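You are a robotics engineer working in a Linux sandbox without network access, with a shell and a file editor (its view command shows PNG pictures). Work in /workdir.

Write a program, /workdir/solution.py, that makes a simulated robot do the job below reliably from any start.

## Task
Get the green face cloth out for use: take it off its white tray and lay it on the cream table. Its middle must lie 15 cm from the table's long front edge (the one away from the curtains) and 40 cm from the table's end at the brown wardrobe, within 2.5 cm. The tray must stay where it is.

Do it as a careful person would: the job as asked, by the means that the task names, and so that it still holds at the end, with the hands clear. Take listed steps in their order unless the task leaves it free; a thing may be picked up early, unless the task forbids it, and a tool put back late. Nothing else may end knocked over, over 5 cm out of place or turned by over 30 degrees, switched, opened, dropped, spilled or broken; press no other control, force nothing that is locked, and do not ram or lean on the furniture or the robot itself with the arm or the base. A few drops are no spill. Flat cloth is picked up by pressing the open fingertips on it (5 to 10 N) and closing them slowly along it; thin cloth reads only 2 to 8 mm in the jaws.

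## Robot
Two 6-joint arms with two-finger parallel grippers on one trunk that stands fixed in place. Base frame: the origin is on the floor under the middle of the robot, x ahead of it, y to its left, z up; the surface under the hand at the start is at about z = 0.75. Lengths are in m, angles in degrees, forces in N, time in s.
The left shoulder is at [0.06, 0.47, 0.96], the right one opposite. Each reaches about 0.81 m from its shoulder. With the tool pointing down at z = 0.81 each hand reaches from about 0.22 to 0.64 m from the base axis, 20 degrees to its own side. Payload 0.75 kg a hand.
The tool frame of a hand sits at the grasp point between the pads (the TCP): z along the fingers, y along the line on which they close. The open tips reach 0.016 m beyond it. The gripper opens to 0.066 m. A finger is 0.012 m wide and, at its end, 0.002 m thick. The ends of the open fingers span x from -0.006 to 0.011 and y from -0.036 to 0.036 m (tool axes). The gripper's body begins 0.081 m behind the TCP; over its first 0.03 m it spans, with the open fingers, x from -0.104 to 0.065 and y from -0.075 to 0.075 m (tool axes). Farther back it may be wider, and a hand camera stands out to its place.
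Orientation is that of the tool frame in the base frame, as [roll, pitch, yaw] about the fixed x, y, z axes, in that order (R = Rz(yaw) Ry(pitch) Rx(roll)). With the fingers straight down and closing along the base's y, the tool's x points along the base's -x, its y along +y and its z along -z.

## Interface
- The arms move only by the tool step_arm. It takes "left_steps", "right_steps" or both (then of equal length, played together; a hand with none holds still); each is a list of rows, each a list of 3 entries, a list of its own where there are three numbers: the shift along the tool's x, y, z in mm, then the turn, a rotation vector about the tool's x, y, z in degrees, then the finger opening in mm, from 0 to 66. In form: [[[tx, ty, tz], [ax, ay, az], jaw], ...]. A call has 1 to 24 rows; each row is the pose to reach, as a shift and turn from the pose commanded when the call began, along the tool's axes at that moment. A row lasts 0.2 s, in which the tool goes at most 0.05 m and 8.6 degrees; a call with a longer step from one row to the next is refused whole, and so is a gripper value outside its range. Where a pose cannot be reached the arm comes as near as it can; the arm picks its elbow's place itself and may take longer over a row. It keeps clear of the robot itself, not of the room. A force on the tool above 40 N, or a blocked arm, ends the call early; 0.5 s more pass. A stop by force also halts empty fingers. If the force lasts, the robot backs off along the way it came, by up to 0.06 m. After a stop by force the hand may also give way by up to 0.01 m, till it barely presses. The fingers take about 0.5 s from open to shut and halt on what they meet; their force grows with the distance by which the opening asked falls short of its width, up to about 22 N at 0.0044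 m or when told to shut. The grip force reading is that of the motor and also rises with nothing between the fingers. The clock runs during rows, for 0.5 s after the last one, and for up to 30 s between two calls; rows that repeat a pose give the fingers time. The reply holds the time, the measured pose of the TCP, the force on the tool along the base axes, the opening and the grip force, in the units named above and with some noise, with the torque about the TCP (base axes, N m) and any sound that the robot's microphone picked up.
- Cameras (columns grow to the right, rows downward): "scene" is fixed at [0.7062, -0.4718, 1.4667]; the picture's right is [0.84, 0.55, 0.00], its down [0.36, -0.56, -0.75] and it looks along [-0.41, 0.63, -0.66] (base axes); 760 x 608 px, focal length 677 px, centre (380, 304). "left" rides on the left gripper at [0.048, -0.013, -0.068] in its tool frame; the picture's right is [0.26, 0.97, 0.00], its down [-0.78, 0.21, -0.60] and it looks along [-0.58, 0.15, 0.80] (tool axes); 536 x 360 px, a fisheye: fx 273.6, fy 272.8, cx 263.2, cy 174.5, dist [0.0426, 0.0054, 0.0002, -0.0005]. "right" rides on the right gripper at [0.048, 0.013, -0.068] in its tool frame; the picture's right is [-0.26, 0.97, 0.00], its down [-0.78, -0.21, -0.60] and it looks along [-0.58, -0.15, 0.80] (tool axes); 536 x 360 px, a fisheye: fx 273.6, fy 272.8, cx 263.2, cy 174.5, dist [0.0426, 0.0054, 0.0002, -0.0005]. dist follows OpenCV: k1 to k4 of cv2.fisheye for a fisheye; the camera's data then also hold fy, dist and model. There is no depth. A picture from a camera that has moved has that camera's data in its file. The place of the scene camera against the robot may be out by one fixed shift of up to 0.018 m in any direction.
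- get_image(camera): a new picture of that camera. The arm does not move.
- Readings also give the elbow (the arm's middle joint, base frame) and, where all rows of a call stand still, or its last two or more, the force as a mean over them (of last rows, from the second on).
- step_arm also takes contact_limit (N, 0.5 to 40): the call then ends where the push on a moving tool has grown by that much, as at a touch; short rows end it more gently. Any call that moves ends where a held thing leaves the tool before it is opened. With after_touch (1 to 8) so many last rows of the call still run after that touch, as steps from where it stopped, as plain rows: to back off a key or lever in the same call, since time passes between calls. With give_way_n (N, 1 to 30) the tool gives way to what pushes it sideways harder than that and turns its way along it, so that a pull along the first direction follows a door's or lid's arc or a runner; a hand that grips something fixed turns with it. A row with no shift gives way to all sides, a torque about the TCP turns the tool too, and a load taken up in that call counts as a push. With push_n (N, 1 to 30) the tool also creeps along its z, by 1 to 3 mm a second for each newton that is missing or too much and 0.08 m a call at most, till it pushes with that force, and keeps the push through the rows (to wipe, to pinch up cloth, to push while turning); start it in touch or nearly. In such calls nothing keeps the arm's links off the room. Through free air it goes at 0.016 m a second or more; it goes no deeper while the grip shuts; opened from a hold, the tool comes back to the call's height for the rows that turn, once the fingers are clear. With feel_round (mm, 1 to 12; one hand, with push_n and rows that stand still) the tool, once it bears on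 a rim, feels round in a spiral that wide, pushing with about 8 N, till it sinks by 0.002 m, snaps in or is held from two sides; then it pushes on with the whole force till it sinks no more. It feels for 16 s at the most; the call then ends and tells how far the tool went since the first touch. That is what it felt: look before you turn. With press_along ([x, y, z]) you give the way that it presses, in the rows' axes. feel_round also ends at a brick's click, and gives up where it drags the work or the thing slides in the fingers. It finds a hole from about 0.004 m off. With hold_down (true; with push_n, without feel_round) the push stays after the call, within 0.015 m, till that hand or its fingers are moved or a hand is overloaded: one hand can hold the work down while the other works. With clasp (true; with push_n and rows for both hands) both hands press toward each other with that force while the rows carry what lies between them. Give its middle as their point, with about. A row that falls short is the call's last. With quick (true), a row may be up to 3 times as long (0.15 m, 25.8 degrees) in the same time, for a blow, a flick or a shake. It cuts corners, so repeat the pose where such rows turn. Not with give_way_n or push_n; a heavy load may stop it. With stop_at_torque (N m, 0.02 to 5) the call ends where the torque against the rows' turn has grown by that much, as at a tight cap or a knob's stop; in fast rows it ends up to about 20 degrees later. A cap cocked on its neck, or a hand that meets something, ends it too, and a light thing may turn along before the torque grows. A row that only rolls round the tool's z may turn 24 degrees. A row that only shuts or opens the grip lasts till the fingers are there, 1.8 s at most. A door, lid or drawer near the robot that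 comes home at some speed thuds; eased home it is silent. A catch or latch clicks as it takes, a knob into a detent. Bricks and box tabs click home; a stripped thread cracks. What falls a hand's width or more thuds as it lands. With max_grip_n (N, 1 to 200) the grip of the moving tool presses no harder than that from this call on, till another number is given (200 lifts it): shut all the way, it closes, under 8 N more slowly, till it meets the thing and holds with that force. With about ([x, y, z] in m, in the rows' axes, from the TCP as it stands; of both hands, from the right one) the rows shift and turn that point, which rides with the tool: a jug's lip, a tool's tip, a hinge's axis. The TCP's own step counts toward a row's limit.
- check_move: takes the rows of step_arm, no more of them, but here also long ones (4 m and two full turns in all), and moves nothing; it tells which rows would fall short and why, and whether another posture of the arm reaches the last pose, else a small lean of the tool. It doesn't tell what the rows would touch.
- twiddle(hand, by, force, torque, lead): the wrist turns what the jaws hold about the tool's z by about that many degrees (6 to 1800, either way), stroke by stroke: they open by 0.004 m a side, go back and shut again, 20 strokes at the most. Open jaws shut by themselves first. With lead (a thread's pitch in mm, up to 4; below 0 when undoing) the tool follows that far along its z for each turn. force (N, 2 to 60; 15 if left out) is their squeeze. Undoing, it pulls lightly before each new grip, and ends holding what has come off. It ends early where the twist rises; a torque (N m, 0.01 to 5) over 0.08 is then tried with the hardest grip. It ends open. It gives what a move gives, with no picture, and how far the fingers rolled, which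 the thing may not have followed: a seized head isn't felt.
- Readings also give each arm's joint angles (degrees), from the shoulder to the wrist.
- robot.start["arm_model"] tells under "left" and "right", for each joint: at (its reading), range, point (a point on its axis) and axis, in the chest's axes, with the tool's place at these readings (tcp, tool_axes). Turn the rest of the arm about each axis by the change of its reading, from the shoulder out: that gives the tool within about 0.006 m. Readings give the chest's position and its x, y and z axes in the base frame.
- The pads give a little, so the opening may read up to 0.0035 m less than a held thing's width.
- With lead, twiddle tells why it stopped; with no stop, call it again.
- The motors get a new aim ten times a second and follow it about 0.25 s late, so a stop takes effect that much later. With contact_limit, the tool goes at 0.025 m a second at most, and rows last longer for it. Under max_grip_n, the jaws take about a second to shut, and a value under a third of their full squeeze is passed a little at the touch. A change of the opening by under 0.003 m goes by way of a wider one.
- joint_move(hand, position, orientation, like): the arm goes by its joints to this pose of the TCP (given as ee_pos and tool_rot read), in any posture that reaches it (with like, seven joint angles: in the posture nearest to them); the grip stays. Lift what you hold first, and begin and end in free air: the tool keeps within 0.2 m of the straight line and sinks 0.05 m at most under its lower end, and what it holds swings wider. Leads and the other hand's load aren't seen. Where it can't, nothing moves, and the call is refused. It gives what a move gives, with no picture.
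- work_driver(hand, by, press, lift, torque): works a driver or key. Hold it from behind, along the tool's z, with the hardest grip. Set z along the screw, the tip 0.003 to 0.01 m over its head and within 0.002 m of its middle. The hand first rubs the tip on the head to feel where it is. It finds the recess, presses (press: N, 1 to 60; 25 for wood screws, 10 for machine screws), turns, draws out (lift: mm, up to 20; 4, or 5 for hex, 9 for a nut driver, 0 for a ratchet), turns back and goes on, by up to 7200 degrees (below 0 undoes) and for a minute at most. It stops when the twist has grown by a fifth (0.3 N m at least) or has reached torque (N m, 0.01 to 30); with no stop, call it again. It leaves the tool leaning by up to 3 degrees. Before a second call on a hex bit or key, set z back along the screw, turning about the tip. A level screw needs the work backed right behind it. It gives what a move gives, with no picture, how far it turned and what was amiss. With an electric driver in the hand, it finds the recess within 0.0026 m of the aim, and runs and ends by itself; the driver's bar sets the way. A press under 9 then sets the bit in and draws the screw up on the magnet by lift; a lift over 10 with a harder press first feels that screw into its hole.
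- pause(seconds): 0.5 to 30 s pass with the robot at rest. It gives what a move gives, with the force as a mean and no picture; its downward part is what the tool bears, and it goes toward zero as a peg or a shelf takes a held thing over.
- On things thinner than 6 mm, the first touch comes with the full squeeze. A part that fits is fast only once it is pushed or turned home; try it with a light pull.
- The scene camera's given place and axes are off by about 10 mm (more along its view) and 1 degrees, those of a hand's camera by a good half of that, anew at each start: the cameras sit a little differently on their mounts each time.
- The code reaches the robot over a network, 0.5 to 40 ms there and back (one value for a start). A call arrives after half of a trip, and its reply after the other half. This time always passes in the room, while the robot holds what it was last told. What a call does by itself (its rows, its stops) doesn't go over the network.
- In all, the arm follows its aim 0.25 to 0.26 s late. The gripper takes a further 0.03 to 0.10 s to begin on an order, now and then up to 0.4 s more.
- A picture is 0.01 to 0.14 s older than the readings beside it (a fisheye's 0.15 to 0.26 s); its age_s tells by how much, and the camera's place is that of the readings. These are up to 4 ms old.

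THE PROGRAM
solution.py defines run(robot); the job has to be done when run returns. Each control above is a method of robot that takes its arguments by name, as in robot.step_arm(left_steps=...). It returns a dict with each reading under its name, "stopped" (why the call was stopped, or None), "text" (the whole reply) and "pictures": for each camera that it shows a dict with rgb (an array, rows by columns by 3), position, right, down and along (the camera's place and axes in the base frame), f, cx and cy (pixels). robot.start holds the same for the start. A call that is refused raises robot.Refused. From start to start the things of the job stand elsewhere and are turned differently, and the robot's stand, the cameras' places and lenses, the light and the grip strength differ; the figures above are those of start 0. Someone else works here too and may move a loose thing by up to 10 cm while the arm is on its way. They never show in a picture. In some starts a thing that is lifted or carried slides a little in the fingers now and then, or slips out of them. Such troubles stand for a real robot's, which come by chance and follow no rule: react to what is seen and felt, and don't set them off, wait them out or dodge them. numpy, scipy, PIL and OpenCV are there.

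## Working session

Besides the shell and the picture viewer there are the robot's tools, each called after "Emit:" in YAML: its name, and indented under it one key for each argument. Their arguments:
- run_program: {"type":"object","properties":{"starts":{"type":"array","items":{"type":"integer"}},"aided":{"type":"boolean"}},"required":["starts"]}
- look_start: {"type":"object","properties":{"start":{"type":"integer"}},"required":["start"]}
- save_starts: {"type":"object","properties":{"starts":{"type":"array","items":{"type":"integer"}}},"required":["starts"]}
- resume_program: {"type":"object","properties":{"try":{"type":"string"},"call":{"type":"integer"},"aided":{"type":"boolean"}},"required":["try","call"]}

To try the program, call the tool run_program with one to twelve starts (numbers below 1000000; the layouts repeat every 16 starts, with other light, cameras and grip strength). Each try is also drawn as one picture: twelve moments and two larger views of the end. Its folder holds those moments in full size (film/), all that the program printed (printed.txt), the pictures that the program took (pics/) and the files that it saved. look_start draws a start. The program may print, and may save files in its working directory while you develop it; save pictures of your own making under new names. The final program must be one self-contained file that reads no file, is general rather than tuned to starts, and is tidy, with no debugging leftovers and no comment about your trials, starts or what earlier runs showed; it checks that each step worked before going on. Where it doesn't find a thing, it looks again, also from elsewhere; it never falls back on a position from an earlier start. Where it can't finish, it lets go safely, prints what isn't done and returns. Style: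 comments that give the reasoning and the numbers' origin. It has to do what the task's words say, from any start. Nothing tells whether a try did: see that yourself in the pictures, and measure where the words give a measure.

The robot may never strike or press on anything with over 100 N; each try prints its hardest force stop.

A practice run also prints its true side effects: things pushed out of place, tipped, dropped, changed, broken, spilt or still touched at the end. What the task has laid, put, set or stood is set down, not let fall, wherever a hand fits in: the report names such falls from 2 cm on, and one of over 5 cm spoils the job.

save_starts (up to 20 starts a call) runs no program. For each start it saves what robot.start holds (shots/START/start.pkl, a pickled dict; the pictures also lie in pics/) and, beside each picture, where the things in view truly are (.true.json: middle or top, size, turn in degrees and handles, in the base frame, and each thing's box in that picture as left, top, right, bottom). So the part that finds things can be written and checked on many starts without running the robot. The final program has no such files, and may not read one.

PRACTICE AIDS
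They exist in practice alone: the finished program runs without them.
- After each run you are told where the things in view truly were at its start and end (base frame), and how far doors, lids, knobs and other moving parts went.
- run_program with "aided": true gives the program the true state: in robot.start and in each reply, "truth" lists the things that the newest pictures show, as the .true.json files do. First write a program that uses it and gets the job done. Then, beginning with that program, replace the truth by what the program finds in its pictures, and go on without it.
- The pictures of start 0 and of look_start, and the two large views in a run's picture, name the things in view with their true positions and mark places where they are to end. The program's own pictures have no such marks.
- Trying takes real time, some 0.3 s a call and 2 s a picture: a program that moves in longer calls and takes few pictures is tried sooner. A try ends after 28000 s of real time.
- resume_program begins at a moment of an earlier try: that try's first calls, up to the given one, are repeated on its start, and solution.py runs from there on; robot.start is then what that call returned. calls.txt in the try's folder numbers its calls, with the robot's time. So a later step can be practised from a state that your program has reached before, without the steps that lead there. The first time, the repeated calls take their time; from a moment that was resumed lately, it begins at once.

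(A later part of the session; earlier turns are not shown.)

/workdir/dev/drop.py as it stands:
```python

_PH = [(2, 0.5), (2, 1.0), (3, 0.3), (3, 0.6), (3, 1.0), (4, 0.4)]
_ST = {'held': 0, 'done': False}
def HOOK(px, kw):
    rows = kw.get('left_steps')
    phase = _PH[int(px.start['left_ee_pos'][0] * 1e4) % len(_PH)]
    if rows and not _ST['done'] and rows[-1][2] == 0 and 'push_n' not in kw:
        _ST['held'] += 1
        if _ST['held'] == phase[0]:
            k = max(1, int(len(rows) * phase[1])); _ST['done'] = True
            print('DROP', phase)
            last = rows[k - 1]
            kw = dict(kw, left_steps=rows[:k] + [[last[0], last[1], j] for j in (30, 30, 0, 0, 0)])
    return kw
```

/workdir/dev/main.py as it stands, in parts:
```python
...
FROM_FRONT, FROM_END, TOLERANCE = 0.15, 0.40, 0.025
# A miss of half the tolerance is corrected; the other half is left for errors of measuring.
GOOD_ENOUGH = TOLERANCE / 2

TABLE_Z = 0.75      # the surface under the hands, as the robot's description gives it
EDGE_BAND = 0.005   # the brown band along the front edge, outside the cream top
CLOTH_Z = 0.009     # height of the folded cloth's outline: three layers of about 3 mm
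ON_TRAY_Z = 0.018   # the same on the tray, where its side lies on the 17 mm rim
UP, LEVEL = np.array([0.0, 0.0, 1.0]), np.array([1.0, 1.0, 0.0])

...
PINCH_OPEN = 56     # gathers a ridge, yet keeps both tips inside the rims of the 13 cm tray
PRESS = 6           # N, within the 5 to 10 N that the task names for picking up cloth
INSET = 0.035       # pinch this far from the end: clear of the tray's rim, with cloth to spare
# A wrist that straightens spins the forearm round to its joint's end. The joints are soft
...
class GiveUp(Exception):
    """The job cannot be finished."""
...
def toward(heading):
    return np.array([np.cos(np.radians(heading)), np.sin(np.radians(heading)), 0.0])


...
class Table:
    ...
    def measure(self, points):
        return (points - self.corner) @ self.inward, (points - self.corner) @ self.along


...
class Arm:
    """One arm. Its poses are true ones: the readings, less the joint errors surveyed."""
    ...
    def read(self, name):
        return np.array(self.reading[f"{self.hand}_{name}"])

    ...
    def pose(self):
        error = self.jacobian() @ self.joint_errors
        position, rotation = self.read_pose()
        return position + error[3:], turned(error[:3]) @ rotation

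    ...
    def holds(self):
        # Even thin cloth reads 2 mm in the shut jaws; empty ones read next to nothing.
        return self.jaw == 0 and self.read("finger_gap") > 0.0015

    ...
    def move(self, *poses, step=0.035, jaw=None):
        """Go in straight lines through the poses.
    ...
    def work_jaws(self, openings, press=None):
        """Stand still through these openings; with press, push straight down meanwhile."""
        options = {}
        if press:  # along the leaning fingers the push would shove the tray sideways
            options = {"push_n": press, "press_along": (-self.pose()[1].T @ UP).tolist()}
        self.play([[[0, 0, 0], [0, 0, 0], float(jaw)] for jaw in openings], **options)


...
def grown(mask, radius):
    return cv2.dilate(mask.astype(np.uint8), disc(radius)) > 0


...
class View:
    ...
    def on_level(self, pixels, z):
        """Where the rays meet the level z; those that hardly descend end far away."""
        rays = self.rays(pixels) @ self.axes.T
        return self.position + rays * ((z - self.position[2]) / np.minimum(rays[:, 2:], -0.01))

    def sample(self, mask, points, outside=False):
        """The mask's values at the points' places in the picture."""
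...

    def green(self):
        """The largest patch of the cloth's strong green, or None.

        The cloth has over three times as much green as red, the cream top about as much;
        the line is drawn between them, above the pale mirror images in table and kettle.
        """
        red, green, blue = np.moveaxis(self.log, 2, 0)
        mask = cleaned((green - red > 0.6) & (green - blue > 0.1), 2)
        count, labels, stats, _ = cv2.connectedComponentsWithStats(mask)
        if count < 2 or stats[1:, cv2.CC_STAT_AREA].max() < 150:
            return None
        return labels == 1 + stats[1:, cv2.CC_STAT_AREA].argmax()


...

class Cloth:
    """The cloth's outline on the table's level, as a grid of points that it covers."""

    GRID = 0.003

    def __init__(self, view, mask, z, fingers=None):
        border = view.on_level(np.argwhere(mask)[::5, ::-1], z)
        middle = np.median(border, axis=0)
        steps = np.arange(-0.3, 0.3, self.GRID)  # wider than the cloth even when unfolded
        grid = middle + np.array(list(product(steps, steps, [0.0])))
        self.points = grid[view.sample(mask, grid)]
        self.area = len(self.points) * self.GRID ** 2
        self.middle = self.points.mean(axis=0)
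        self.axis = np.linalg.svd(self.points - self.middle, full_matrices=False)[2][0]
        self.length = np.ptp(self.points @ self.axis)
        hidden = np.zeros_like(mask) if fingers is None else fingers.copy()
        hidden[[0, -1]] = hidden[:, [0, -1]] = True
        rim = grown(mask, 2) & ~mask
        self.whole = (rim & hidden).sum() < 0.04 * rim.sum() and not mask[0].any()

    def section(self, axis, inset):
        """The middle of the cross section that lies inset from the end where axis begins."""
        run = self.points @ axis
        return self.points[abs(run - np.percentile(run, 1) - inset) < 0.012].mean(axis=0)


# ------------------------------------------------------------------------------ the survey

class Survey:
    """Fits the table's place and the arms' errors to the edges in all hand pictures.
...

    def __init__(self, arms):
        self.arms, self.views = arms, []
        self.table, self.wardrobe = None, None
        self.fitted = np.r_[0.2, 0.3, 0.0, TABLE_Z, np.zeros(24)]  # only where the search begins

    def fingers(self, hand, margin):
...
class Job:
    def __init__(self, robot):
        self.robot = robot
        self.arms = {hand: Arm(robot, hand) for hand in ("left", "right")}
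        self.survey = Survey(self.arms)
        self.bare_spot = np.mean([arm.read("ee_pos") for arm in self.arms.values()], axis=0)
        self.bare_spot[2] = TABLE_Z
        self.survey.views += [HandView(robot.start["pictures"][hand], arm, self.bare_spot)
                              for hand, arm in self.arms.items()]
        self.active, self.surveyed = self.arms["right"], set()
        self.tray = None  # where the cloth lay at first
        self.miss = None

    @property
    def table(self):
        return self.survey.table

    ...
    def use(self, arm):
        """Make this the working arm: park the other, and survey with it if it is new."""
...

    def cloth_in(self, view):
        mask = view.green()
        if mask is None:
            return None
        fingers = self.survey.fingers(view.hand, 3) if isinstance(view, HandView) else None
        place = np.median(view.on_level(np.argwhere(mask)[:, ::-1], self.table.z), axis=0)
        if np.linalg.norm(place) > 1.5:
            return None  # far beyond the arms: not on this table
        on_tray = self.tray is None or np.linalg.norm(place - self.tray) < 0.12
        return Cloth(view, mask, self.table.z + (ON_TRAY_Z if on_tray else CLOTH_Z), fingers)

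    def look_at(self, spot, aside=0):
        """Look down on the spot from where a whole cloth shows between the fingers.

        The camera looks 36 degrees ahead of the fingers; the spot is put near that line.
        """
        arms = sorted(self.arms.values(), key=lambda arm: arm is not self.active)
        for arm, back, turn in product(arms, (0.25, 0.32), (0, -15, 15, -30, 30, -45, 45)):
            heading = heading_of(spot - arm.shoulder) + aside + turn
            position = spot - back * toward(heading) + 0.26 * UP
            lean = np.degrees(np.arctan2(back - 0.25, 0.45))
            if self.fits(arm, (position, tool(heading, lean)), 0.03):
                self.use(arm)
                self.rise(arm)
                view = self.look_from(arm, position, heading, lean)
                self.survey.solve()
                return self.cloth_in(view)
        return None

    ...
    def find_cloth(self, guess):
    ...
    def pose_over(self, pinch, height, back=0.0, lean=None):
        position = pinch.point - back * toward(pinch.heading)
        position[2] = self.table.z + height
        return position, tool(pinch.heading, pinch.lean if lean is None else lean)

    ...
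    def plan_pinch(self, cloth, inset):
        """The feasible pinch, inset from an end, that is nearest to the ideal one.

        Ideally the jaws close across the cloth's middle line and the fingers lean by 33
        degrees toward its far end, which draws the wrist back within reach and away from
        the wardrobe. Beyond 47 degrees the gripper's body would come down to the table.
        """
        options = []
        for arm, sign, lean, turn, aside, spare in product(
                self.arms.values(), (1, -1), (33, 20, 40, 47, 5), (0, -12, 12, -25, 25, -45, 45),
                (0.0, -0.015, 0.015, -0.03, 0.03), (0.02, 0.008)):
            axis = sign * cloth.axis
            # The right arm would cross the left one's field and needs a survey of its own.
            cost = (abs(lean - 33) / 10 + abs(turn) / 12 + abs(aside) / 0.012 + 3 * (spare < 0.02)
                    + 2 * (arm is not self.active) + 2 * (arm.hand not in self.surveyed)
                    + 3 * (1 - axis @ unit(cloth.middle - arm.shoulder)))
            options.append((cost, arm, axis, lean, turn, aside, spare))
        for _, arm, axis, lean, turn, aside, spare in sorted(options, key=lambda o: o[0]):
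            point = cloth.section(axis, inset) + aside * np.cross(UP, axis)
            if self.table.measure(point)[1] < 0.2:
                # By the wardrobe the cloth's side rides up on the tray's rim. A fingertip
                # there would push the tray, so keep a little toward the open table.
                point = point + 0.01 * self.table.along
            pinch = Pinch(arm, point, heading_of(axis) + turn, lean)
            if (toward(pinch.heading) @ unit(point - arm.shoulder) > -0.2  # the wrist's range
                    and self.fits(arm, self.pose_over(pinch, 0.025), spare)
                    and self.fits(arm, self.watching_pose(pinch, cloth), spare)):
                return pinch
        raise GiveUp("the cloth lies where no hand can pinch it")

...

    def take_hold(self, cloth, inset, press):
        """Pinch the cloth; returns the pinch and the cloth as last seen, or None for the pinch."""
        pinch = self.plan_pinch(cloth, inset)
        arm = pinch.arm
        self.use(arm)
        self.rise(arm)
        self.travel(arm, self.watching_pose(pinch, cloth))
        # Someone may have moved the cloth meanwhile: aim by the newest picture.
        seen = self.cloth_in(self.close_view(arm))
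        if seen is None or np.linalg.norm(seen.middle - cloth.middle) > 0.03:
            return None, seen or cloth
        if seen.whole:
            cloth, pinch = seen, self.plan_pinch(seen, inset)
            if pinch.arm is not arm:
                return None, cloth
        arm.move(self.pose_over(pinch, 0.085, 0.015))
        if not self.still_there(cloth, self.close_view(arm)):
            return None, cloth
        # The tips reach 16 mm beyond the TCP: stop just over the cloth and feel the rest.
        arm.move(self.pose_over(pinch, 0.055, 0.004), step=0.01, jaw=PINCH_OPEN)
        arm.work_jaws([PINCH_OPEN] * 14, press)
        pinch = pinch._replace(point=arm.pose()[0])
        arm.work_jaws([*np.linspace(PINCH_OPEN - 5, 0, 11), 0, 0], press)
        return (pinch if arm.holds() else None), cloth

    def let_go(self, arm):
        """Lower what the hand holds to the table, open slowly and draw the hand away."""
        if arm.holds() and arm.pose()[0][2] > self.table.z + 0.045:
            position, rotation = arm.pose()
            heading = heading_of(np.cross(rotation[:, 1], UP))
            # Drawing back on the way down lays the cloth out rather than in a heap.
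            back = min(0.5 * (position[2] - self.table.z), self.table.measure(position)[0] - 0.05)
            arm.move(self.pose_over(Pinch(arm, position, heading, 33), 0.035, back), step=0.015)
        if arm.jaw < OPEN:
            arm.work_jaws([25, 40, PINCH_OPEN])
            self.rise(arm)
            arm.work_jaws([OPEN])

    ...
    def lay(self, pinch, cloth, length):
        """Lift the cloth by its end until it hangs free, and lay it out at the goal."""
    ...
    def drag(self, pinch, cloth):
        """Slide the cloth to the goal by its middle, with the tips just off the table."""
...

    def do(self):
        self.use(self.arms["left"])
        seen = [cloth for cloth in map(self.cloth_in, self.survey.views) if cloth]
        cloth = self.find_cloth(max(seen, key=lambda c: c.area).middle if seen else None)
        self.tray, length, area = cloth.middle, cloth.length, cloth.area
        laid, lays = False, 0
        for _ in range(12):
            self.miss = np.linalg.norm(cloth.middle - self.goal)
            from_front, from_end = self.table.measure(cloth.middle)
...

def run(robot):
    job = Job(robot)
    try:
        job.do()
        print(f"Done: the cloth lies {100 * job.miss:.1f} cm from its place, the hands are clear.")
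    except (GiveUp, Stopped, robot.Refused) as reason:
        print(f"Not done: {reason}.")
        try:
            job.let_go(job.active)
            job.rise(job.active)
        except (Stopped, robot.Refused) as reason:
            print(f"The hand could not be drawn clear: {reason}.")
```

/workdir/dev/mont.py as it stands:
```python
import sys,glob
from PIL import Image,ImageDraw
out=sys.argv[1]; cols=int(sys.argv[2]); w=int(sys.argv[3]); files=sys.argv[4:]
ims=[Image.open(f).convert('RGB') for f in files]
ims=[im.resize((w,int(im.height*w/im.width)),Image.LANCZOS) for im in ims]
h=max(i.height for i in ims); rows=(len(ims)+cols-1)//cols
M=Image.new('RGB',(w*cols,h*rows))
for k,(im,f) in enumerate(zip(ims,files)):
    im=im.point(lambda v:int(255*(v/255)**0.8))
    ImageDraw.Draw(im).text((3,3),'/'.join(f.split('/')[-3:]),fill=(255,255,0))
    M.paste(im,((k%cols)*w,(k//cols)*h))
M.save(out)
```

View /workdir/pics/m.png

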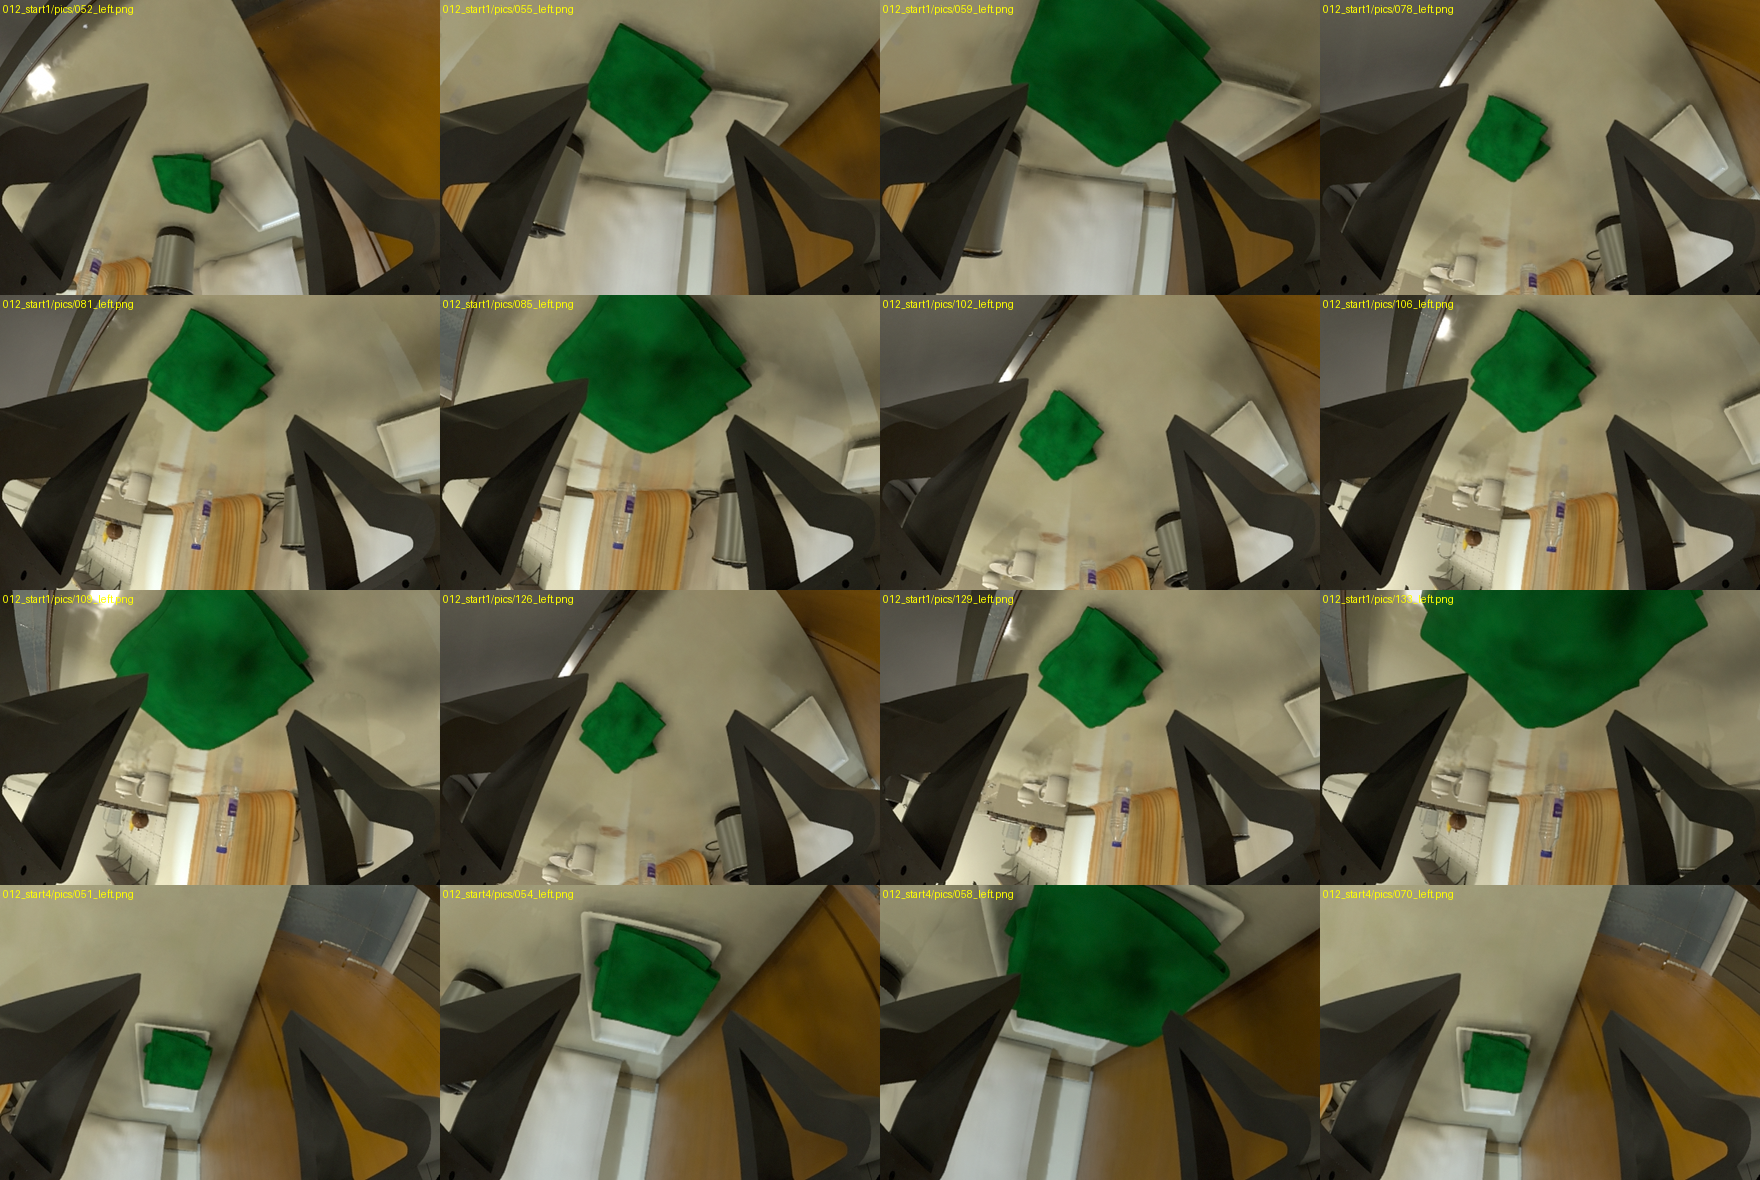

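```bash
cd /workdir/dev; cp main.py main_v2.py; python3 - <<'E'
s=open('main.py').read()
def rep(a,b,new):
    global s
    i=s.index(a); j=s.index(b,i); s=s[:i]+new+s[j:]
def sub(a,b):
    global s
    assert s.count(a)==1,(a,s.count(a)); s=s.replace(a,b)

sub('''PRESS = 6           # N, within the 5 to 10 N that the task names for picking up cloth
''','''PRESSES = (6, 9)    # N, within the 5 to 10 N that the task names for picking up cloth
ALL_LAYERS = 0.008  # one thin layer reads up to 8 mm in the jaws, the three together more
''')
sub('''    def green(self):
''','''    def cover(self, mask, z):
        """The points of a grid on the level z that the mask covers."""
        middle = np.median(self.on_level(np.argwhere(mask)[:, ::-1], z), axis=0)
        steps = np.arange(-0.3, 0.3, GRID)  # wider than the cloth even when unfolded
        grid = middle + np.array(list(product(steps, steps, [0.0])))
        return grid[self.sample(mask, grid)]

    def shows_whole(self, mask, fingers):
        """Whether the patch lies in the picture and no more than grazes the fingers."""
        rim = grown(mask, 2) & ~mask
        cut_off = mask[[0, -1]].any() or mask[:, [0, -1]].any()
        return not cut_off and (rim & fingers).sum() < 0.04 * rim.sum()

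    def green(self):
''')
sub('''UP, LEVEL =''','''GRID = 0.003        # spacing of the points that stand for the cloth, far under the tolerance
UP, LEVEL =''')
rep('class Cloth:','# ------------------------------------------------------------------------------ the survey','''class Cloth:
    """The cloth as one picture shows it: the grid points that it covers."""

    def __init__(self, points, on_tray, whole):
        self.points, self.on_tray, self.whole = points, on_tray, whole
        self.area = len(points) * GRID ** 2
        self.middle = points.mean(axis=0)
        # The directions in which it can hang from an end: along the sides of the tightest
        # rectangle round it. Lying flat it is twice as long as wide, doubled over it is
        # about square, and then any side may be an end.
        _, sides, angle = cv2.minAreaRect(np.float32(1000 * points[:, :2]))
        self.length = max(sides) / 1000
        self.axes = [toward(angle + 90 * k) for k in range(4) if sides[k % 2] > 0.7 * max(sides)]

    def section(self, axis, inset):
        """The middle of the cross section inset from the end where axis begins, half way at most."""
        run = self.points @ axis
        place = min(np.percentile(run, 1) + inset, self.middle @ axis)
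        return self.points[abs(run - place) < 4 * GRID].mean(axis=0)


''')
sub('''    def __init__(self, arms):
        self.arms, self.views = arms, []
        self.table, self.wardrobe = None, None
        self.fitted = np.r_[0.2, 0.3, 0.0, TABLE_Z, np.zeros(24)]  # only where the search begins
''','''    def __init__(self, arms, bare_spot):
        self.arms, self.views = arms, []
        self.table, self.wardrobe = None, None
        self.fitted = np.r_[bare_spot[:2], 0.0, TABLE_Z, np.zeros(24)]  # where the search begins
''')
sub('''        self.survey = Survey(self.arms)
        self.bare_spot = np.mean([arm.read("ee_pos") for arm in self.arms.values()], axis=0)
        self.bare_spot[2] = TABLE_Z
''','''        # The hands begin over the table, so the spot under them shows its top.
        hands = np.mean([arm.read("ee_pos") for arm in self.arms.values()], axis=0)
        self.bare_spot = hands * LEVEL + TABLE_Z * UP
        self.survey = Survey(self.arms, self.bare_spot)
''')
sub('''        self.tray = None  # where the cloth lay at first
        self.miss = None
''','''        self.tray = None  # where the cloth lay at first
''')
rep('    def cloth_in(self, view):','    def look_at(','''    def cloth_in(self, view):
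        mask = view.green()
        if mask is None:
            return None
        place = np.median(view.on_level(np.argwhere(mask)[:, ::-1], self.table.z), axis=0)
        on_tray = self.tray is None or np.linalg.norm(place - self.tray) < 0.12  # half its length
        points = view.cover(mask, self.table.z + (ON_TRAY_Z if on_tray else CLOTH_Z))
        # Neither a speck under 20 cm2 nor a patch far beyond the arms is the cloth.
        if len(points) * GRID ** 2 < 0.002 or np.linalg.norm(place) > 1.5:
            return None
        fingers = self.survey.fingers(view.hand, 3) if isinstance(view, HandView) else False
        return Cloth(points, on_tray, view.shows_whole(mask, fingers))

''')
sub('''        for arm, sign, lean, turn, aside, spare in product(
                self.arms.values(), (1, -1), (33, 20, 40, 47, 5), (0, -12, 12, -25, 25, -45, 45),
                (0.0, -0.015, 0.015, -0.03, 0.03), (0.02, 0.008)):
            axis = sign * cloth.axis
''','''        for arm, axis, lean, turn, aside, spare in product(
                self.arms.values(), cloth.axes, (33, 20, 40, 47, 5), (0, -12, 12, -25, 25, -45, 45),
                (0.0, -0.015, 0.015, -0.03, 0.03), (0.02, 0.008)):
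''')
sub('''            if self.table.measure(point)[1] < 0.2:
                # By the wardrobe the cloth's side rides up on the tray's rim. A fingertip
                # there would push the tray, so keep a little toward the open table.
''','''            if cloth.on_tray:
                # The cloth's side toward the wardrobe hides the tray's rim. A fingertip
                # there would push the tray, so keep a little toward the open table.
''')
sub("def take_hold(self, cloth, inset, press):","def take_hold(self, cloth, inset):")
rep("        # The tips reach 16 mm beyond the TCP: stop just","    def let_go(","""        # A top layer lifted alone would unfold the cloth: then press harder and pinch anew.
        for press in PRESSES:
            # The tips reach 16 mm beyond the TCP: stop over the cloth and feel the rest.
            arm.move(self.pose_over(pinch, 0.055, 0.004), step=0.01, jaw=PINCH_OPEN)
            arm.work_jaws([PINCH_OPEN] * 14, press)
            touched = arm.pose()[0]
            arm.work_jaws([*np.linspace(PINCH_OPEN - 5, 0, 11), 0, 0], press)
            if arm.read("finger_gap") > ALL_LAYERS:
                break
        return (pinch._replace(point=touched) if arm.holds() else None), cloth

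""")
rep("    def do(self):","def run(robot):",'''    def shift(self, cloth, length=None):
        """Lay the cloth at the goal as one of that length, or without a length drag it there.

        Returns where to look for it afterwards, and whether the hand got hold of it.
        """
        pinch = None
        try:
            pinch, cloth = self.take_hold(cloth, INSET if length else cloth.length / 2)
            if pinch and length:
                self.lay(pinch, cloth, length)
            elif pinch:
                self.drag(pinch, cloth)
            guess = self.goal if pinch else cloth.middle
        except Stopped as reason:
            print(f"A move ended early: {reason}.")
            guess = self.active.pose()[0] * LEVEL + self.table.z * UP
        self.let_go(self.active)
        return guess, pinch is not None

    def miss(self, cloth):
        return np.linalg.norm((cloth.middle - self.goal) * LEVEL)

    def do(self):
        """Survey, then shift and measure until the cloth lies right; returns it as last seen."""
        self.use(self.arms["left"])
        seen = [cloth for cloth in map(self.cloth_in, self.survey.views) if cloth]
        flat = cloth = self.find_cloth(max(seen, key=lambda c: c.area).middle if seen else None)
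        self.tray, unfoldings = flat.middle, 0
        for _ in range(MOST_SHIFTS):
            # Doubled over, the cloth covers little more than half as much.
            spread = cloth.area > 0.75 * flat.area
            unfold = not spread and unfoldings < MOST_UNFOLDINGS
            if self.miss(cloth) < GOOD_ENOUGH and not unfold:
                break
            if spread and self.miss(cloth) < LONGEST_DRAG:
                guess, held = self.shift(cloth)
            else:  # hanging from an end it falls open; if it never does, it is placed as it is
                guess, held = self.shift(cloth, flat.length if unfold else cloth.length)
            unfoldings += unfold and held
            cloth = self.find_cloth(guess)
            from_front, from_end = self.table.measure(cloth.middle)
            print(f"The cloth's middle is {100 * from_front:.1f} cm from the front edge and "
                  f"{100 * from_end:.1f} cm from the end; it covers {1e4 * cloth.area:.0f} cm2.")
        if self.miss(cloth) > TOLERANCE:
            raise GiveUp(f"the cloth lies {100 * self.miss(cloth):.1f} cm from its place")
        if cloth.area < 0.75 * flat.area:
            raise GiveUp("the cloth lies at its place, but could not be spread flat")
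        return cloth


''')
sub('''        job.do()
        print(f"Done: the cloth lies {100 * job.miss:.1f} cm from its place, the hands are clear.")
''','''        miss = job.miss(job.do())
        print(f"Done: the cloth lies {100 * miss:.1f} cm from its place, the hands are clear.")
''')
sub('''GOOD_ENOUGH = TOLERANCE / 2
''','''GOOD_ENOUGH = TOLERANCE / 2
LONGEST_DRAG = 0.08  # a third of the cloth's length; dragged farther it would swing round
# One lay does the job; the rest are for slips, a cloth that was moved, and corrections.
MOST_SHIFTS, MOST_UNFOLDINGS = 12, 4
''')
open('main.py','w').write(s)
t=open('t_off.py').read()
open('t_off.py','w').write(t)
E
python3 t_off.py | cut -c1-150 | grep -v "still"; sed 's/^MOST_SHIFTS, MOST_UNFOLDINGS = 12, 4/MOST_SHIFTS, MOST_UNFOLDINGS = 7, 3/' main.py | cat - wrap.py drop.py > ../solution.py
```

```text
1 first 1 [ 3.8 -7.9] 0.261 all 6 [-2.3 -1.8] -0.35 0.245 0.8 s ['-x', '--', 'x-', 'xx', 'xx', 'xx', 'xx', 'xx']
     cal err [-5.9 -1.5] rel [-2.8 -2.4] len 0.278 area 317 True left [573.4 133.2] -2 33
     near err [-4.5  2. ] rel [-1.4 -6. ] len 0.287 area 328 True left [572.9 137.2] -2 33
     end err [-0.9  0. ] rel [ 3.7 -2.4] len 0.266 area 267 False 
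     end err [-5.9 -2.6] rel [-1.4  0.6] len 0.267 area 306 True 
2 first 1 [ 6.5 -7.9] 0.26 all 6 [ 5.6 -3.6] 0.5 0.248 0.7 s ['-x', '--', 'x-', 'xx', 'xx', 'xx', 'xx', 'xx']
     cal err [3.6 1.9] rel [-2.9 -1.9] len 0.275 area 311 True left [584.6 136.9] -2 33
     near err [8.8 1.1] rel [ 2.3 -1.1] len 0.287 area 327 True left [586.3 136.4] -2 33
     end err [ 6.1 -2.4] rel [-1.5  0.1] len 0.265 area 298 False 
     end err [ 6.  -2.2] rel [-1.4 -0.1] len 0.267 area 299 True 
3 first 1 [29.6 10.6] 0.321 all 6 [-1.  -3.7] 0.56 0.249 0.7 s ['-x', '--', 'x-', 'xx', 'xx', 'xx', 'xx', 'xx']
     cal err [-1.9  0.7] rel [-1.7 -0.6] len 0.279 area 316 True left [577.1 135.4] 0 33
     end err [-0.6 -2.6] rel [-1.9 -0.1] len 0.264 area 301 True 
     end err [ 0.8 -3.3] rel [-0.8  0.6] len 0.265 area 301 True 
5 first 1 [-1.6 -1.1] 0.267 all 6 [ 1.9 -0.8] -0.7 0.236 0.7 s ['-x', '--', 'xx', 'xx', 'xx', 'xx', 'xx', 'x-']
     cal err [-4.7 -3.6] rel [-5.6 -4.2] len 0.278 area 317 True left [576.4 132.5] -2 33
     near err [-3.8  0.5] rel [-4.8 -8.4] len 0.284 area 318 True left [575.1 137.4] -3 33
     end err [-2.9 -2.5] rel [ 0.2 -0.6] len 0.270 area 311 False 
     end err [-2.1 -5.6] rel [0.7 2. ] len 0.272 area 313 True 
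7 first 1 [-4.1 -9. ] 0.235 all 6 [1.4 0.9] 0.07 0.242 1.1 s ['-x', '--', 'x-', 'xx', 'xx', 'xx', 'xx', 'xx']
     cal err [-1.9  2.8] rel [-3.8 -2.8] len 0.276 area 303 True left [580.7 137.3] -1 33
     near err [2.5 2. ] rel [ 0.6 -2. ] len 0.284 area 322 True left [581.6 137.2] -2 33
     end err [ 1.2 -3.5] rel [0.9 3.9] len 0.272 area 311 False 
     end err [ 1.3 -2.7] rel [1.2 3.1] len 0.271 area 306 True 
9 first 1 [8. 2.] 0.286 all 6 [ 1.1 -2.1] 0.05 0.239 0.8 s ['-x', '--', 'x-', 'xx', 'xx', 'xx', 'xx', 'xx']
     cal err [-1.5  0.4] rel [-2.7 -2.4] len 0.278 area 323 True left [578.7 136.1] -2 33
     near err [0.8 2.6] rel [-0.3 -4.6] len 0.284 area 326 True left [579.2 138. ] -2 33
     end err [ 0.5 -1.9] rel [-0.7 -0.2] len 0.267 area 309 True 
     end err [ 1.3 -3.3] rel [0.1 1.3] len 0.267 area 310 True 
```

Emit:
run_program:
  starts: [1,3,5,7,9,19]
  aided: true

```text
start 1: the program ran to its end; ended at 209 s after 139 calls; force stops 0; side effects: none; picture: runs/013_start1/film.png
truly, at the start (base frame, m): face cloth middle [0.674, 0.142, 0.764]; table front strip top [0.32, -0.416, 0.75], turned -90.0 degrees; kettle lid middle [0.741, -0.153, 0.925], turned -13.0 degrees; steel kettle middle [0.766, -0.158, 0.852], turned -13.0 degrees; kettle base middle [0.739, -0.152, 0.761], turned -13.0 degrees; right wardrobe door middle [0.444, 0.49, 1.231], turned to 0.0 degrees (shut 0.0, open 86.0); white tray middle [0.676, 0.129, 0.758], turned -88.0 degrees; kettle switch middle [0.83, -0.173, 0.943], turned to 0.0 degrees (shut 0.0, open 14.0)
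truly, at the end (base frame, m): face cloth middle [0.335, -0.143, 0.77]; table front strip top [0.32, -0.416, 0.75], turned -90.0 degrees
truly, parts that move: right wardrobe door turns from 0 (shut) to 86 (open) degrees: 0 at the start, 0 to 0 on the way, 0 at the end; kettle switch turns from 0 (shut) to 14 (open) degrees: 0 at the start, 0 to 0 on the way, 0 at the end
DROP (3, 0.3)
A move ended early: the jaws are empty.
The cloth's middle is 39.3 cm from the front edge and 23.3 cm from the end; it covers 172 cm2.
A move ended early: stopped in row 8 (left hand): the held thing left the tool; the commanded pose is now the measured one.
The cloth's middle is 39.5 cm from the front edge and 24.8 cm from the end; it covers 180 cm2.
The cloth's middle is 12.3 cm from the front edge and 34.8 cm from the end; it covers 169 cm2.
The cloth's middle is 12.5 cm from the front edge and 34.4 cm from the end; it covers 175 cm2.
The cloth's middle is 12.3 cm from the front edge and 34.5 cm from the end; it covers 174 cm2.
The cloth's middle is 14.7 cm from the front edge and 40.0 cm from the end; it covers 180 cm2.
Not done: the cloth lies at its place, but could not be spread flat.

start 3: the program ran to its end; ended at 134 s after 83 calls; force stops 0; side effects: none; picture: runs/013_start3/film.png
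truly, at the start (base frame, m): face cloth middle [0.674, 0.143, 0.764]; table front strip top [0.32, -0.416, 0.75], turned -90.0 degrees; kettle lid middle [0.741, -0.153, 0.925], turned -13.0 degrees; right wardrobe door middle [0.444, 0.49, 1.231], turned to 0.0 degrees (shut 0.0, open 86.0); steel kettle middle [0.766, -0.158, 0.852], turned -13.0 degrees; white tray middle [0.676, 0.129, 0.758], turned -87.0 degrees; kettle base middle [0.739, -0.152, 0.761], turned -13.0 degrees; kettle switch middle [0.83, -0.173, 0.943], turned to 0.0 degrees (shut 0.0, open 14.0)
truly, at the end (base frame, m): face cloth middle [0.342, -0.148, 0.758]; table front strip top [0.32, -0.416, 0.75], turned -90.0 degrees
truly, parts that move: right wardrobe door turns from 0 (shut) to 86 (open) degrees: 0 at the start, 0 to 0 on the way, 0 at the end; kettle switch turns from 0 (shut) to 14 (open) degrees: 0 at the start, 0 to 0 on the way, 0 at the end
DROP (3, 0.3)
A move ended early: the jaws are empty.
The cloth's middle is 38.0 cm from the front edge and 23.4 cm from the end; it covers 171 cm2.
The cloth's middle is 13.6 cm from the front edge and 38.1 cm from the end; it covers 304 cm2.
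The cloth's middle is 15.1 cm from the front edge and 39.9 cm from the end; it covers 304 cm2.
Done: the cloth lies 0.2 cm from its place, the hands are clear.

start 5: the program ran to its end; ended at 88 s after 63 calls; force stops 0; side effects: none; picture: runs/013_start5/film.png
truly, at the start (base frame, m): face cloth middle [0.674, 0.192, 0.764]; table front strip top [0.32, -0.366, 0.75], turned -90.0 degrees; kettle lid middle [0.741, -0.103, 0.925], turned -13.0 degrees; right wardrobe door middle [0.444, 0.54, 1.231], turned to 0.0 degrees (shut 0.0, open 86.0); bottle cap middle [0.724, -0.35, 0.955], turned 162.0 degrees; steel kettle middle [0.766, -0.108, 0.852], turned -13.0 degrees
truly, at the end (base frame, m): face cloth middle [0.339, -0.083, 0.757]; table front strip top [0.32, -0.366, 0.75], turned -90.0 degrees; mug middle [0.515, -0.6, 0.797], turned -125.0 degrees
truly, parts that move: right wardrobe door turns from 0 (shut) to 86 (open) degrees: 0 at the start, 0 to 0 on the way, 0 at the end; kettle switch turns from 0 (shut) to 14 (open) degrees: 0 at the start, 0 to 0 on the way, 0 at the end
DROP (3, 0.6)
A move ended early: the jaws are empty.
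The cloth's middle is 28.0 cm from the front edge and 36.4 cm from the end; it covers 215 cm2.
The cloth's middle is 15.1 cm from the front edge and 38.9 cm from the end; it covers 312 cm2.
Done: the cloth lies 1.1 cm from its place, the hands are clear.

start 7: the program ran to its end; ended at 256 s after 162 calls; force stops 0; side effects: none; picture: runs/013_start7/film.png
truly, at the start (base frame, m): face cloth middle [0.674, 0.142, 0.764]; table front strip top [0.32, -0.416, 0.75], turned -90.0 degrees; kettle lid middle [0.741, -0.153, 0.925], turned -13.0 degrees; right wardrobe door middle [0.444, 0.49, 1.231], turned to 0.0 degrees (shut 0.0, open 86.0); steel kettle middle [0.766, -0.158, 0.852], turned -13.0 degrees
truly, at the end (base frame, m): face cloth middle [0.331, -0.166, 0.766]; table front strip top [0.32, -0.416, 0.75], turned -90.0 degrees; right wardrobe door middle [0.444, 0.49, 1.231], turned to 0.0 degrees (shut 0.0, open 86.0)
truly, parts that move: right wardrobe door turns from 0 (shut) to 86 (open) degrees: 0 at the start, 0 to 0 on the way, 0 at the end; kettle switch turns from 0 (shut) to 14 (open) degrees: 0 at the start, 0 to 0 on the way, 0 at the end
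A move ended early: stopped in row 8 (left hand): the held thing left the tool; the commanded pose is now the measured one.
The cloth's middle is 47.7 cm from the front edge and 10.9 cm from the end; it covers 281 cm2.
DROP (3, 1.0)
A move ended early: the jaws are empty.
The cloth's middle is 18.5 cm from the front edge and 52.4 cm from the end; it covers 194 cm2.
The cloth's middle is 19.4 cm from the front edge and 49.8 cm from the end; it covers 171 cm2.
The cloth's middle is 10.3 cm from the front edge and 45.5 cm from the end; it covers 161 cm2.
The cloth's middle is 11.9 cm from the front edge and 46.1 cm from the end; it covers 170 cm2.
The cloth's middle is 13.3 cm from the front edge and 47.4 cm from the end; it covers 169 cm2.
The cloth's middle is 14.5 cm from the front edge and 41.0 cm from the end; it covers 182 cm2.
Not done: the cloth lies at its place, but could not be spread flat.

start 9: the program ran to its end; ended at 116 s after 65 calls; force stops 0; side effects: none; picture: runs/013_start9/film.png
truly, at the start (base frame, m): face cloth middle [0.674, 0.193, 0.764]; table front strip top [0.32, -0.366, 0.75], turned -90.0 degrees; white tray middle [0.676, 0.179, 0.758], turned -87.0 degrees; kettle lid middle [0.741, -0.103, 0.925], turned -13.0 degrees; right wardrobe door middle [0.444, 0.54, 1.231], turned to 0.0 degrees (shut 0.0, open 86.0); steel kettle middle [0.766, -0.108, 0.852], turned -13.0 degrees
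truly, at the end (base frame, m): face cloth middle [0.329, -0.096, 0.758]; table front strip top [0.32, -0.366, 0.75], turned -90.0 degrees; bottle cap middle [0.615, -0.389, 0.955], turned 162.0 degrees; mug middle [0.515, -0.6, 0.797], turned -125.0 degrees; water bottle middle [0.615, -0.389, 0.854], turned 162.0 degrees
truly, parts that move: right wardrobe door turns from 0 (shut) to 86 (open) degrees: 0 at the start, 0 to 0 on the way, 0 at the end; kettle switch turns from 0 (shut) to 14 (open) degrees: 0 at the start, 0 to 0 on the way, 0 at the end
DROP (3, 0.3)
A move ended early: the jaws are empty.
The cloth's middle is 38.6 cm from the front edge and 23.1 cm from the end; it covers 217 cm2.
The cloth's middle is 14.0 cm from the front edge and 39.8 cm from the end; it covers 305 cm2.
Done: the cloth lies 1.0 cm from its place, the hands are clear.

start 19: the program ran to its end; ended at 284 s after 182 calls; force stops 0; side effects: none; picture: runs/013_start19/film.png
truly, at the start (base frame, m): face cloth middle [0.674, 0.142, 0.764]; table front strip top [0.32, -0.416, 0.75], turned -90.0 degrees; kettle lid middle [0.741, -0.153, 0.925], turned -13.0 degrees; white tray middle [0.676, 0.129, 0.758], turned -88.0 degrees; right wardrobe door middle [0.444, 0.49, 1.231], turned to 0.0 degrees (shut 0.0, open 86.0); steel kettle middle [0.766, -0.158, 0.852], turned -13.0 degrees; kettle base middle [0.739, -0.152, 0.761], turned -13.0 degrees
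truly, at the end (base frame, m): face cloth middle [0.328, -0.132, 0.768]; table front strip top [0.32, -0.416, 0.75], turned -90.0 degrees
truly, parts that move: right wardrobe door turns from 0 (shut) to 86 (open) degrees: 0 at the start, 0 to 0 on the way, 0 at the end; kettle switch turns from 0 (shut) to 14 (open) degrees: 0 at the start, 0 to 0 on the way, 0 at the end
DROP (3, 1.0)
A move ended early: the jaws are empty.
The cloth's middle is 21.1 cm from the front edge and 51.0 cm from the end; it covers 194 cm2.
The cloth's middle is 14.7 cm from the front edge and 44.8 cm from the end; it covers 166 cm2.
The cloth's middle is 13.3 cm from the front edge and 47.0 cm from the end; it covers 176 cm2.
The cloth's middle is 13.9 cm from the front edge and 46.9 cm from the end; it covers 172 cm2.
The cloth's middle is 15.0 cm from the front edge and 42.2 cm from the end; it covers 172 cm2.
The cloth's middle is 13.8 cm from the front edge and 40.9 cm from the end; it covers 163 cm2.
The cloth's middle is 14.1 cm from the front edge and 38.6 cm from the end; it covers 184 cm2.
Not done: the cloth lies at its place, but could not be spread flat.
```

```bash
cd /workdir; for s in 1 7 19; do echo == $s; sed -n '/^33 /,$p' runs/013_start$s/log.txt | grep -E "jaw=0.0 P |reach|stop=s" | cut -c1-135; done; F=""; for s in 1 7 19; do A=($(ls runs/013_start$s/pics/*_left.png)); n=12; [ $s = 7 ] && n=15; F="$F ${A[$n]} ${A[$((n+3))]} ${A[$((n+6))]} ${A[$((n+9))]}"; done; python3 dev/mont.py pics/m.png 4 440 $F
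```

```text
== 1
35 t=41.1 left n=13 jaw=0.0 P pos=[0.578, 0.136, 0.78] gap=0.0117 grip=32.8 j=[-36, 32, 65] stop=None cloth=[[0.675, 0.138, 0.763]]
52 t=66.9 left n=13 jaw=0.0 P pos=[0.552, 0.032, 0.789] gap=0.0182 grip=0.0 j=[-11, 28, 20] stop=stopped in row 8 (left hand): the held
68 t=89.1 left n=13 jaw=0.0 P pos=[0.55, 0.015, 0.785] gap=0.021 grip=32.5 j=[-21, 32, 36] stop=None cloth=[[0.583, 0.009, 0.769]]
88 t=130.8 left n=13 jaw=0.0 P pos=[0.296, -0.069, 0.784] gap=0.0236 grip=32.3 j=[11, 14, -14] stop=None cloth=[[0.313, -0.095, 0.769]]
108 t=162.5 left n=13 jaw=0.0 P pos=[0.294, -0.065, 0.782] gap=0.0235 grip=32.4 j=[-8, 12, 11] stop=None cloth=[[0.316, -0.092, 0.77]]
128 t=194.4 left n=13 jaw=0.0 P pos=[0.292, -0.065, 0.78] gap=0.0238 grip=30.4 j=[-9, 12, 12] stop=None cloth=[[0.313, -0.093, 0.769]]
== 7
34 t=40.8 left n=13 jaw=0.0 P pos=[0.587, 0.146, 0.778] gap=0.0295 grip=0.1 j=[-49, 32, 82] stop=stopped in row 8 (left hand): the held
50 t=68.4 left n=13 jaw=0.0 P pos=[0.587, 0.137, 0.777] gap=0.0119 grip=33.3 j=[-32, 38, 65] stop=None cloth=[[0.677, 0.135, 0.764]]
87 t=123.7 right n=13 jaw=0.0 P pos=[0.401, -0.266, 0.788] gap=0.0161 grip=27.0 j=[40, 56, -133] stop=None cloth=[[0.377, -0.256, 0.77]
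108 t=164.2 right n=13 jaw=0.0 P pos=[0.313, -0.223, 0.786] gap=0.0193 grip=32.8 j=[39, 56, -140] stop=None cloth=[[0.292, -0.207, 0.76
129 t=201.0 right n=13 jaw=0.0 P pos=[0.282, -0.201, 0.785] gap=0.0116 grip=32.7 j=[-49, 48, 133] stop=None cloth=[[0.306, -0.215, 0.76
150 t=238.0 right n=13 jaw=0.0 P pos=[0.302, -0.216, 0.785] gap=0.0181 grip=28.8 j=[-57, 42, 130] stop=None cloth=[[0.322, -0.221, 0.76
== 19
35 t=44.3 left n=13 jaw=0.0 P pos=[0.581, 0.118, 0.784] gap=0.0116 grip=32.6 j=[-41, 33, 65] stop=None cloth=[[0.677, 0.139, 0.764]]
65 t=90.1 right n=13 jaw=0.0 P pos=[0.414, -0.307, 0.774] gap=0.011 grip=32.4 j=[38, 54, -129] stop=None cloth=[[0.403, -0.263, 0.768]]
85 t=124.9 right n=13 jaw=0.0 P pos=[0.32, -0.18, 0.789] gap=0.0201 grip=32.4 j=[-44, 57, 135] stop=None cloth=[[0.333, -0.205, 0.768]]
106 t=162.4 right n=13 jaw=0.0 P pos=[0.295, -0.198, 0.787] gap=0.0172 grip=32.9 j=[-60, 43, 135] stop=None cloth=[[0.32, -0.225, 0.767
127 t=199.3 right n=13 jaw=0.0 P pos=[0.315, -0.203, 0.79] gap=0.0184 grip=31.1 j=[-53, 49, 135] stop=None cloth=[[0.327, -0.226, 0.767
148 t=233.3 right n=13 jaw=0.0 P pos=[0.318, -0.168, 0.79] gap=0.0173 grip=31.3 j=[-59, 43, 127] stop=None cloth=[[0.338, -0.183, 0.767
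170 t=268.2 left n=13 jaw=0.0 P pos=[0.298, -0.163, 0.79] gap=0.0176 grip=31.0 j=[-33, 43, 54] stop=None cloth=[[0.328, -0.169, 0.767]]
```

View /workdir/pics/m.png

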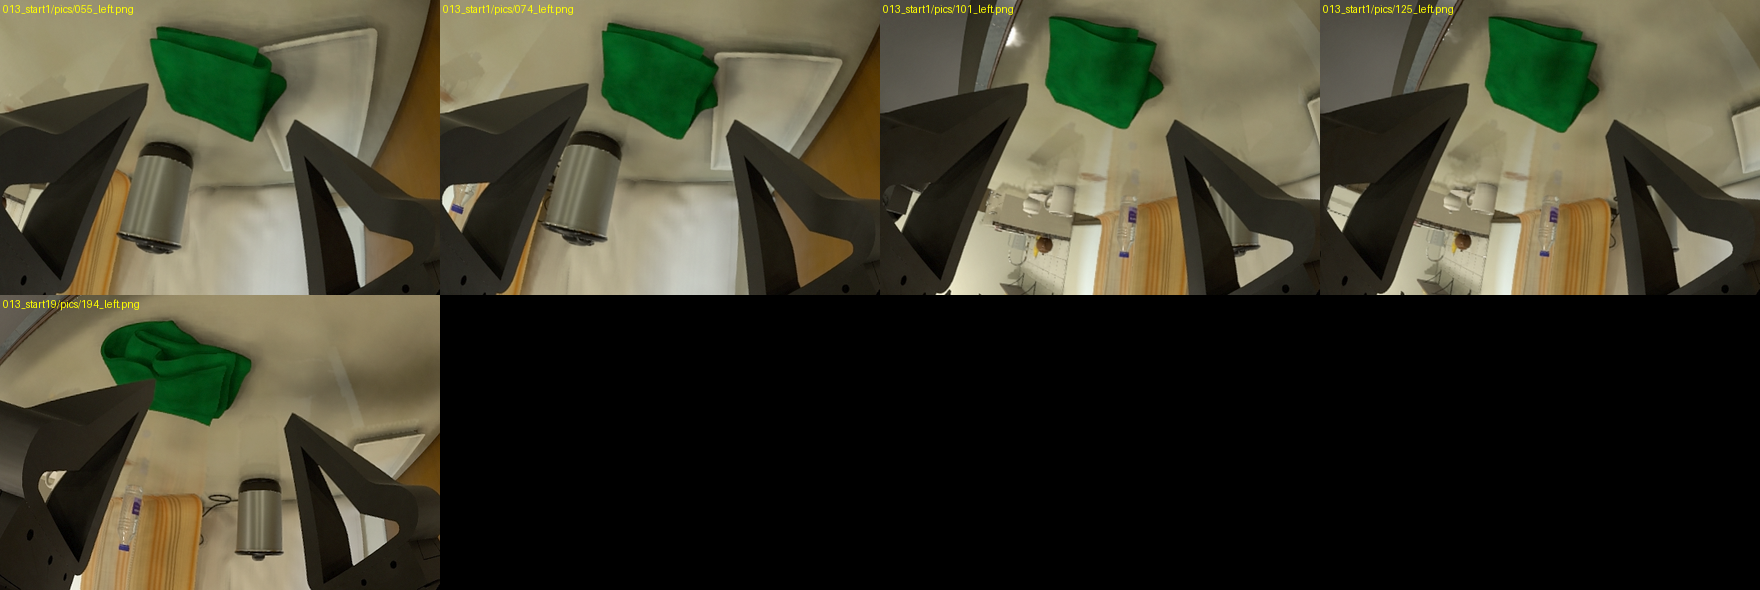

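```bash
cd /workdir/dev; python3 - <<'E'
import pickle
m=pickle.load(open('../shots/1/start.pkl','rb'))['arm_model']
open('e5.py','w').write(f'''
_MODEL={m!r}
def run(robot):
    import types
    st=dict(robot.start); st.setdefault('arm_model',_MODEL)
    px=types.SimpleNamespace(start=st,step_arm=robot.step_arm)
    a=Arm(px,'left'); a.jaw=56; home=a.pose()
    def up(dz): p,R=a.pose(); a.move((p+dz*UP,R),step=0.01)
    for op,press,back in [(36,5,0),(26,5,0),(44,5,0),(56,5,0),(36,5,0.015),(56,5,0.015),(36,5,-0.012),(56,6,0)]:
        try:
            a.move((home[0]+0.02*UP,home[1]),step=0.01,jaw=op)
            a.move((home[0]+back*toward(-66),home[1]),step=0.01,jaw=op)
            a.work_jaws([op]*14,press); z=a.pose()[0][2]
            a.work_jaws([*np.arange(op-5,0,-5),0,0,0],press)
            print(op,press,back,'z',round(z,3),'gap',a.read('finger_gap'))
        except Stopped as e: print(op,press,back,'stop',a.read('finger_gap'))
        a.work_jaws([25,40,56])
    a.move((home[0]+0.08*UP,home[1]))
''')
E
sed -n '/^85 /,/^88 /p' ../runs/013_start1/log.txt | cut -c1-120; cat main.py e5.py > ../solution.py
```

```text
85 image {'camera': 'left'} cloth=[[0.313, -0.093, 0.77]]
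86 t=123.6 left n=3 jaw=56  pos=[0.293, -0.062, 0.807] gap=0.056 grip=0.0 j=[8, 18, -11] stop=None cloth=[[0.313, -0.093
87 t=126.9 left n=14 jaw=56.0 P pos=[0.295, -0.067, 0.785] gap=0.056 grip=0.0 j=[10, 14, -12] stop=None cloth=[[0.315, -
88 t=130.8 left n=13 jaw=0.0 P pos=[0.296, -0.069, 0.784] gap=0.0236 grip=32.3 j=[11, 14, -14] stop=None cloth=[[0.313, 
```

Emit:
resume_program:
  try: "runs/013_start1"
  call: 86
  aided: true

```text
start 1: the program ran to its end; ended at 245 s after 41 calls; force stops 0; side effects: none; picture: runs/014_start1/film.png
truly, at the start (base frame, m): face cloth middle [0.674, 0.142, 0.764]; table front strip top [0.32, -0.416, 0.75], turned -90.0 degrees; kettle lid middle [0.741, -0.153, 0.925], turned -13.0 degrees; steel kettle middle [0.766, -0.158, 0.852], turned -13.0 degrees; kettle base middle [0.739, -0.152, 0.761], turned -13.0 degrees; right wardrobe door middle [0.444, 0.49, 1.231], turned to 0.0 degrees (shut 0.0, open 86.0); white tray middle [0.676, 0.129, 0.758], turned -88.0 degrees; kettle switch middle [0.83, -0.173, 0.943], turned to 0.0 degrees (shut 0.0, open 14.0)
truly, at the end (base frame, m): face cloth middle [0.328, 0.04, 0.766]; table front strip top [0.32, -0.416, 0.75], turned -90.0 degrees
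truly, parts that move: right wardrobe door turns from 0 (shut) to 86 (open) degrees: 0 at the start, 0 to 0 on the way, 0 at the end; kettle switch turns from 0 (shut) to 14 (open) degrees: 0 at the start, 0 to 0 on the way, 0 at the end
36 5 0 z 0.796 gap 0.0088
26 5 0 z 0.794 gap 0.0079
44 5 0 z 0.795 gap 0.0097
56 5 0 z 0.794 gap 0.0139
36 5 0.015 z 0.791 gap 0.0074
56 5 0.015 z 0.79 gap 0.0003
36 5 -0.012 z 0.79 gap 0.0
56 6 0 z 0.794 gap 0.0
```

```bash
cd /workdir; python3 dev/mont.py pics/m.png 6 300 runs/014_start1/film/*.png
```

```text
(no output)
```

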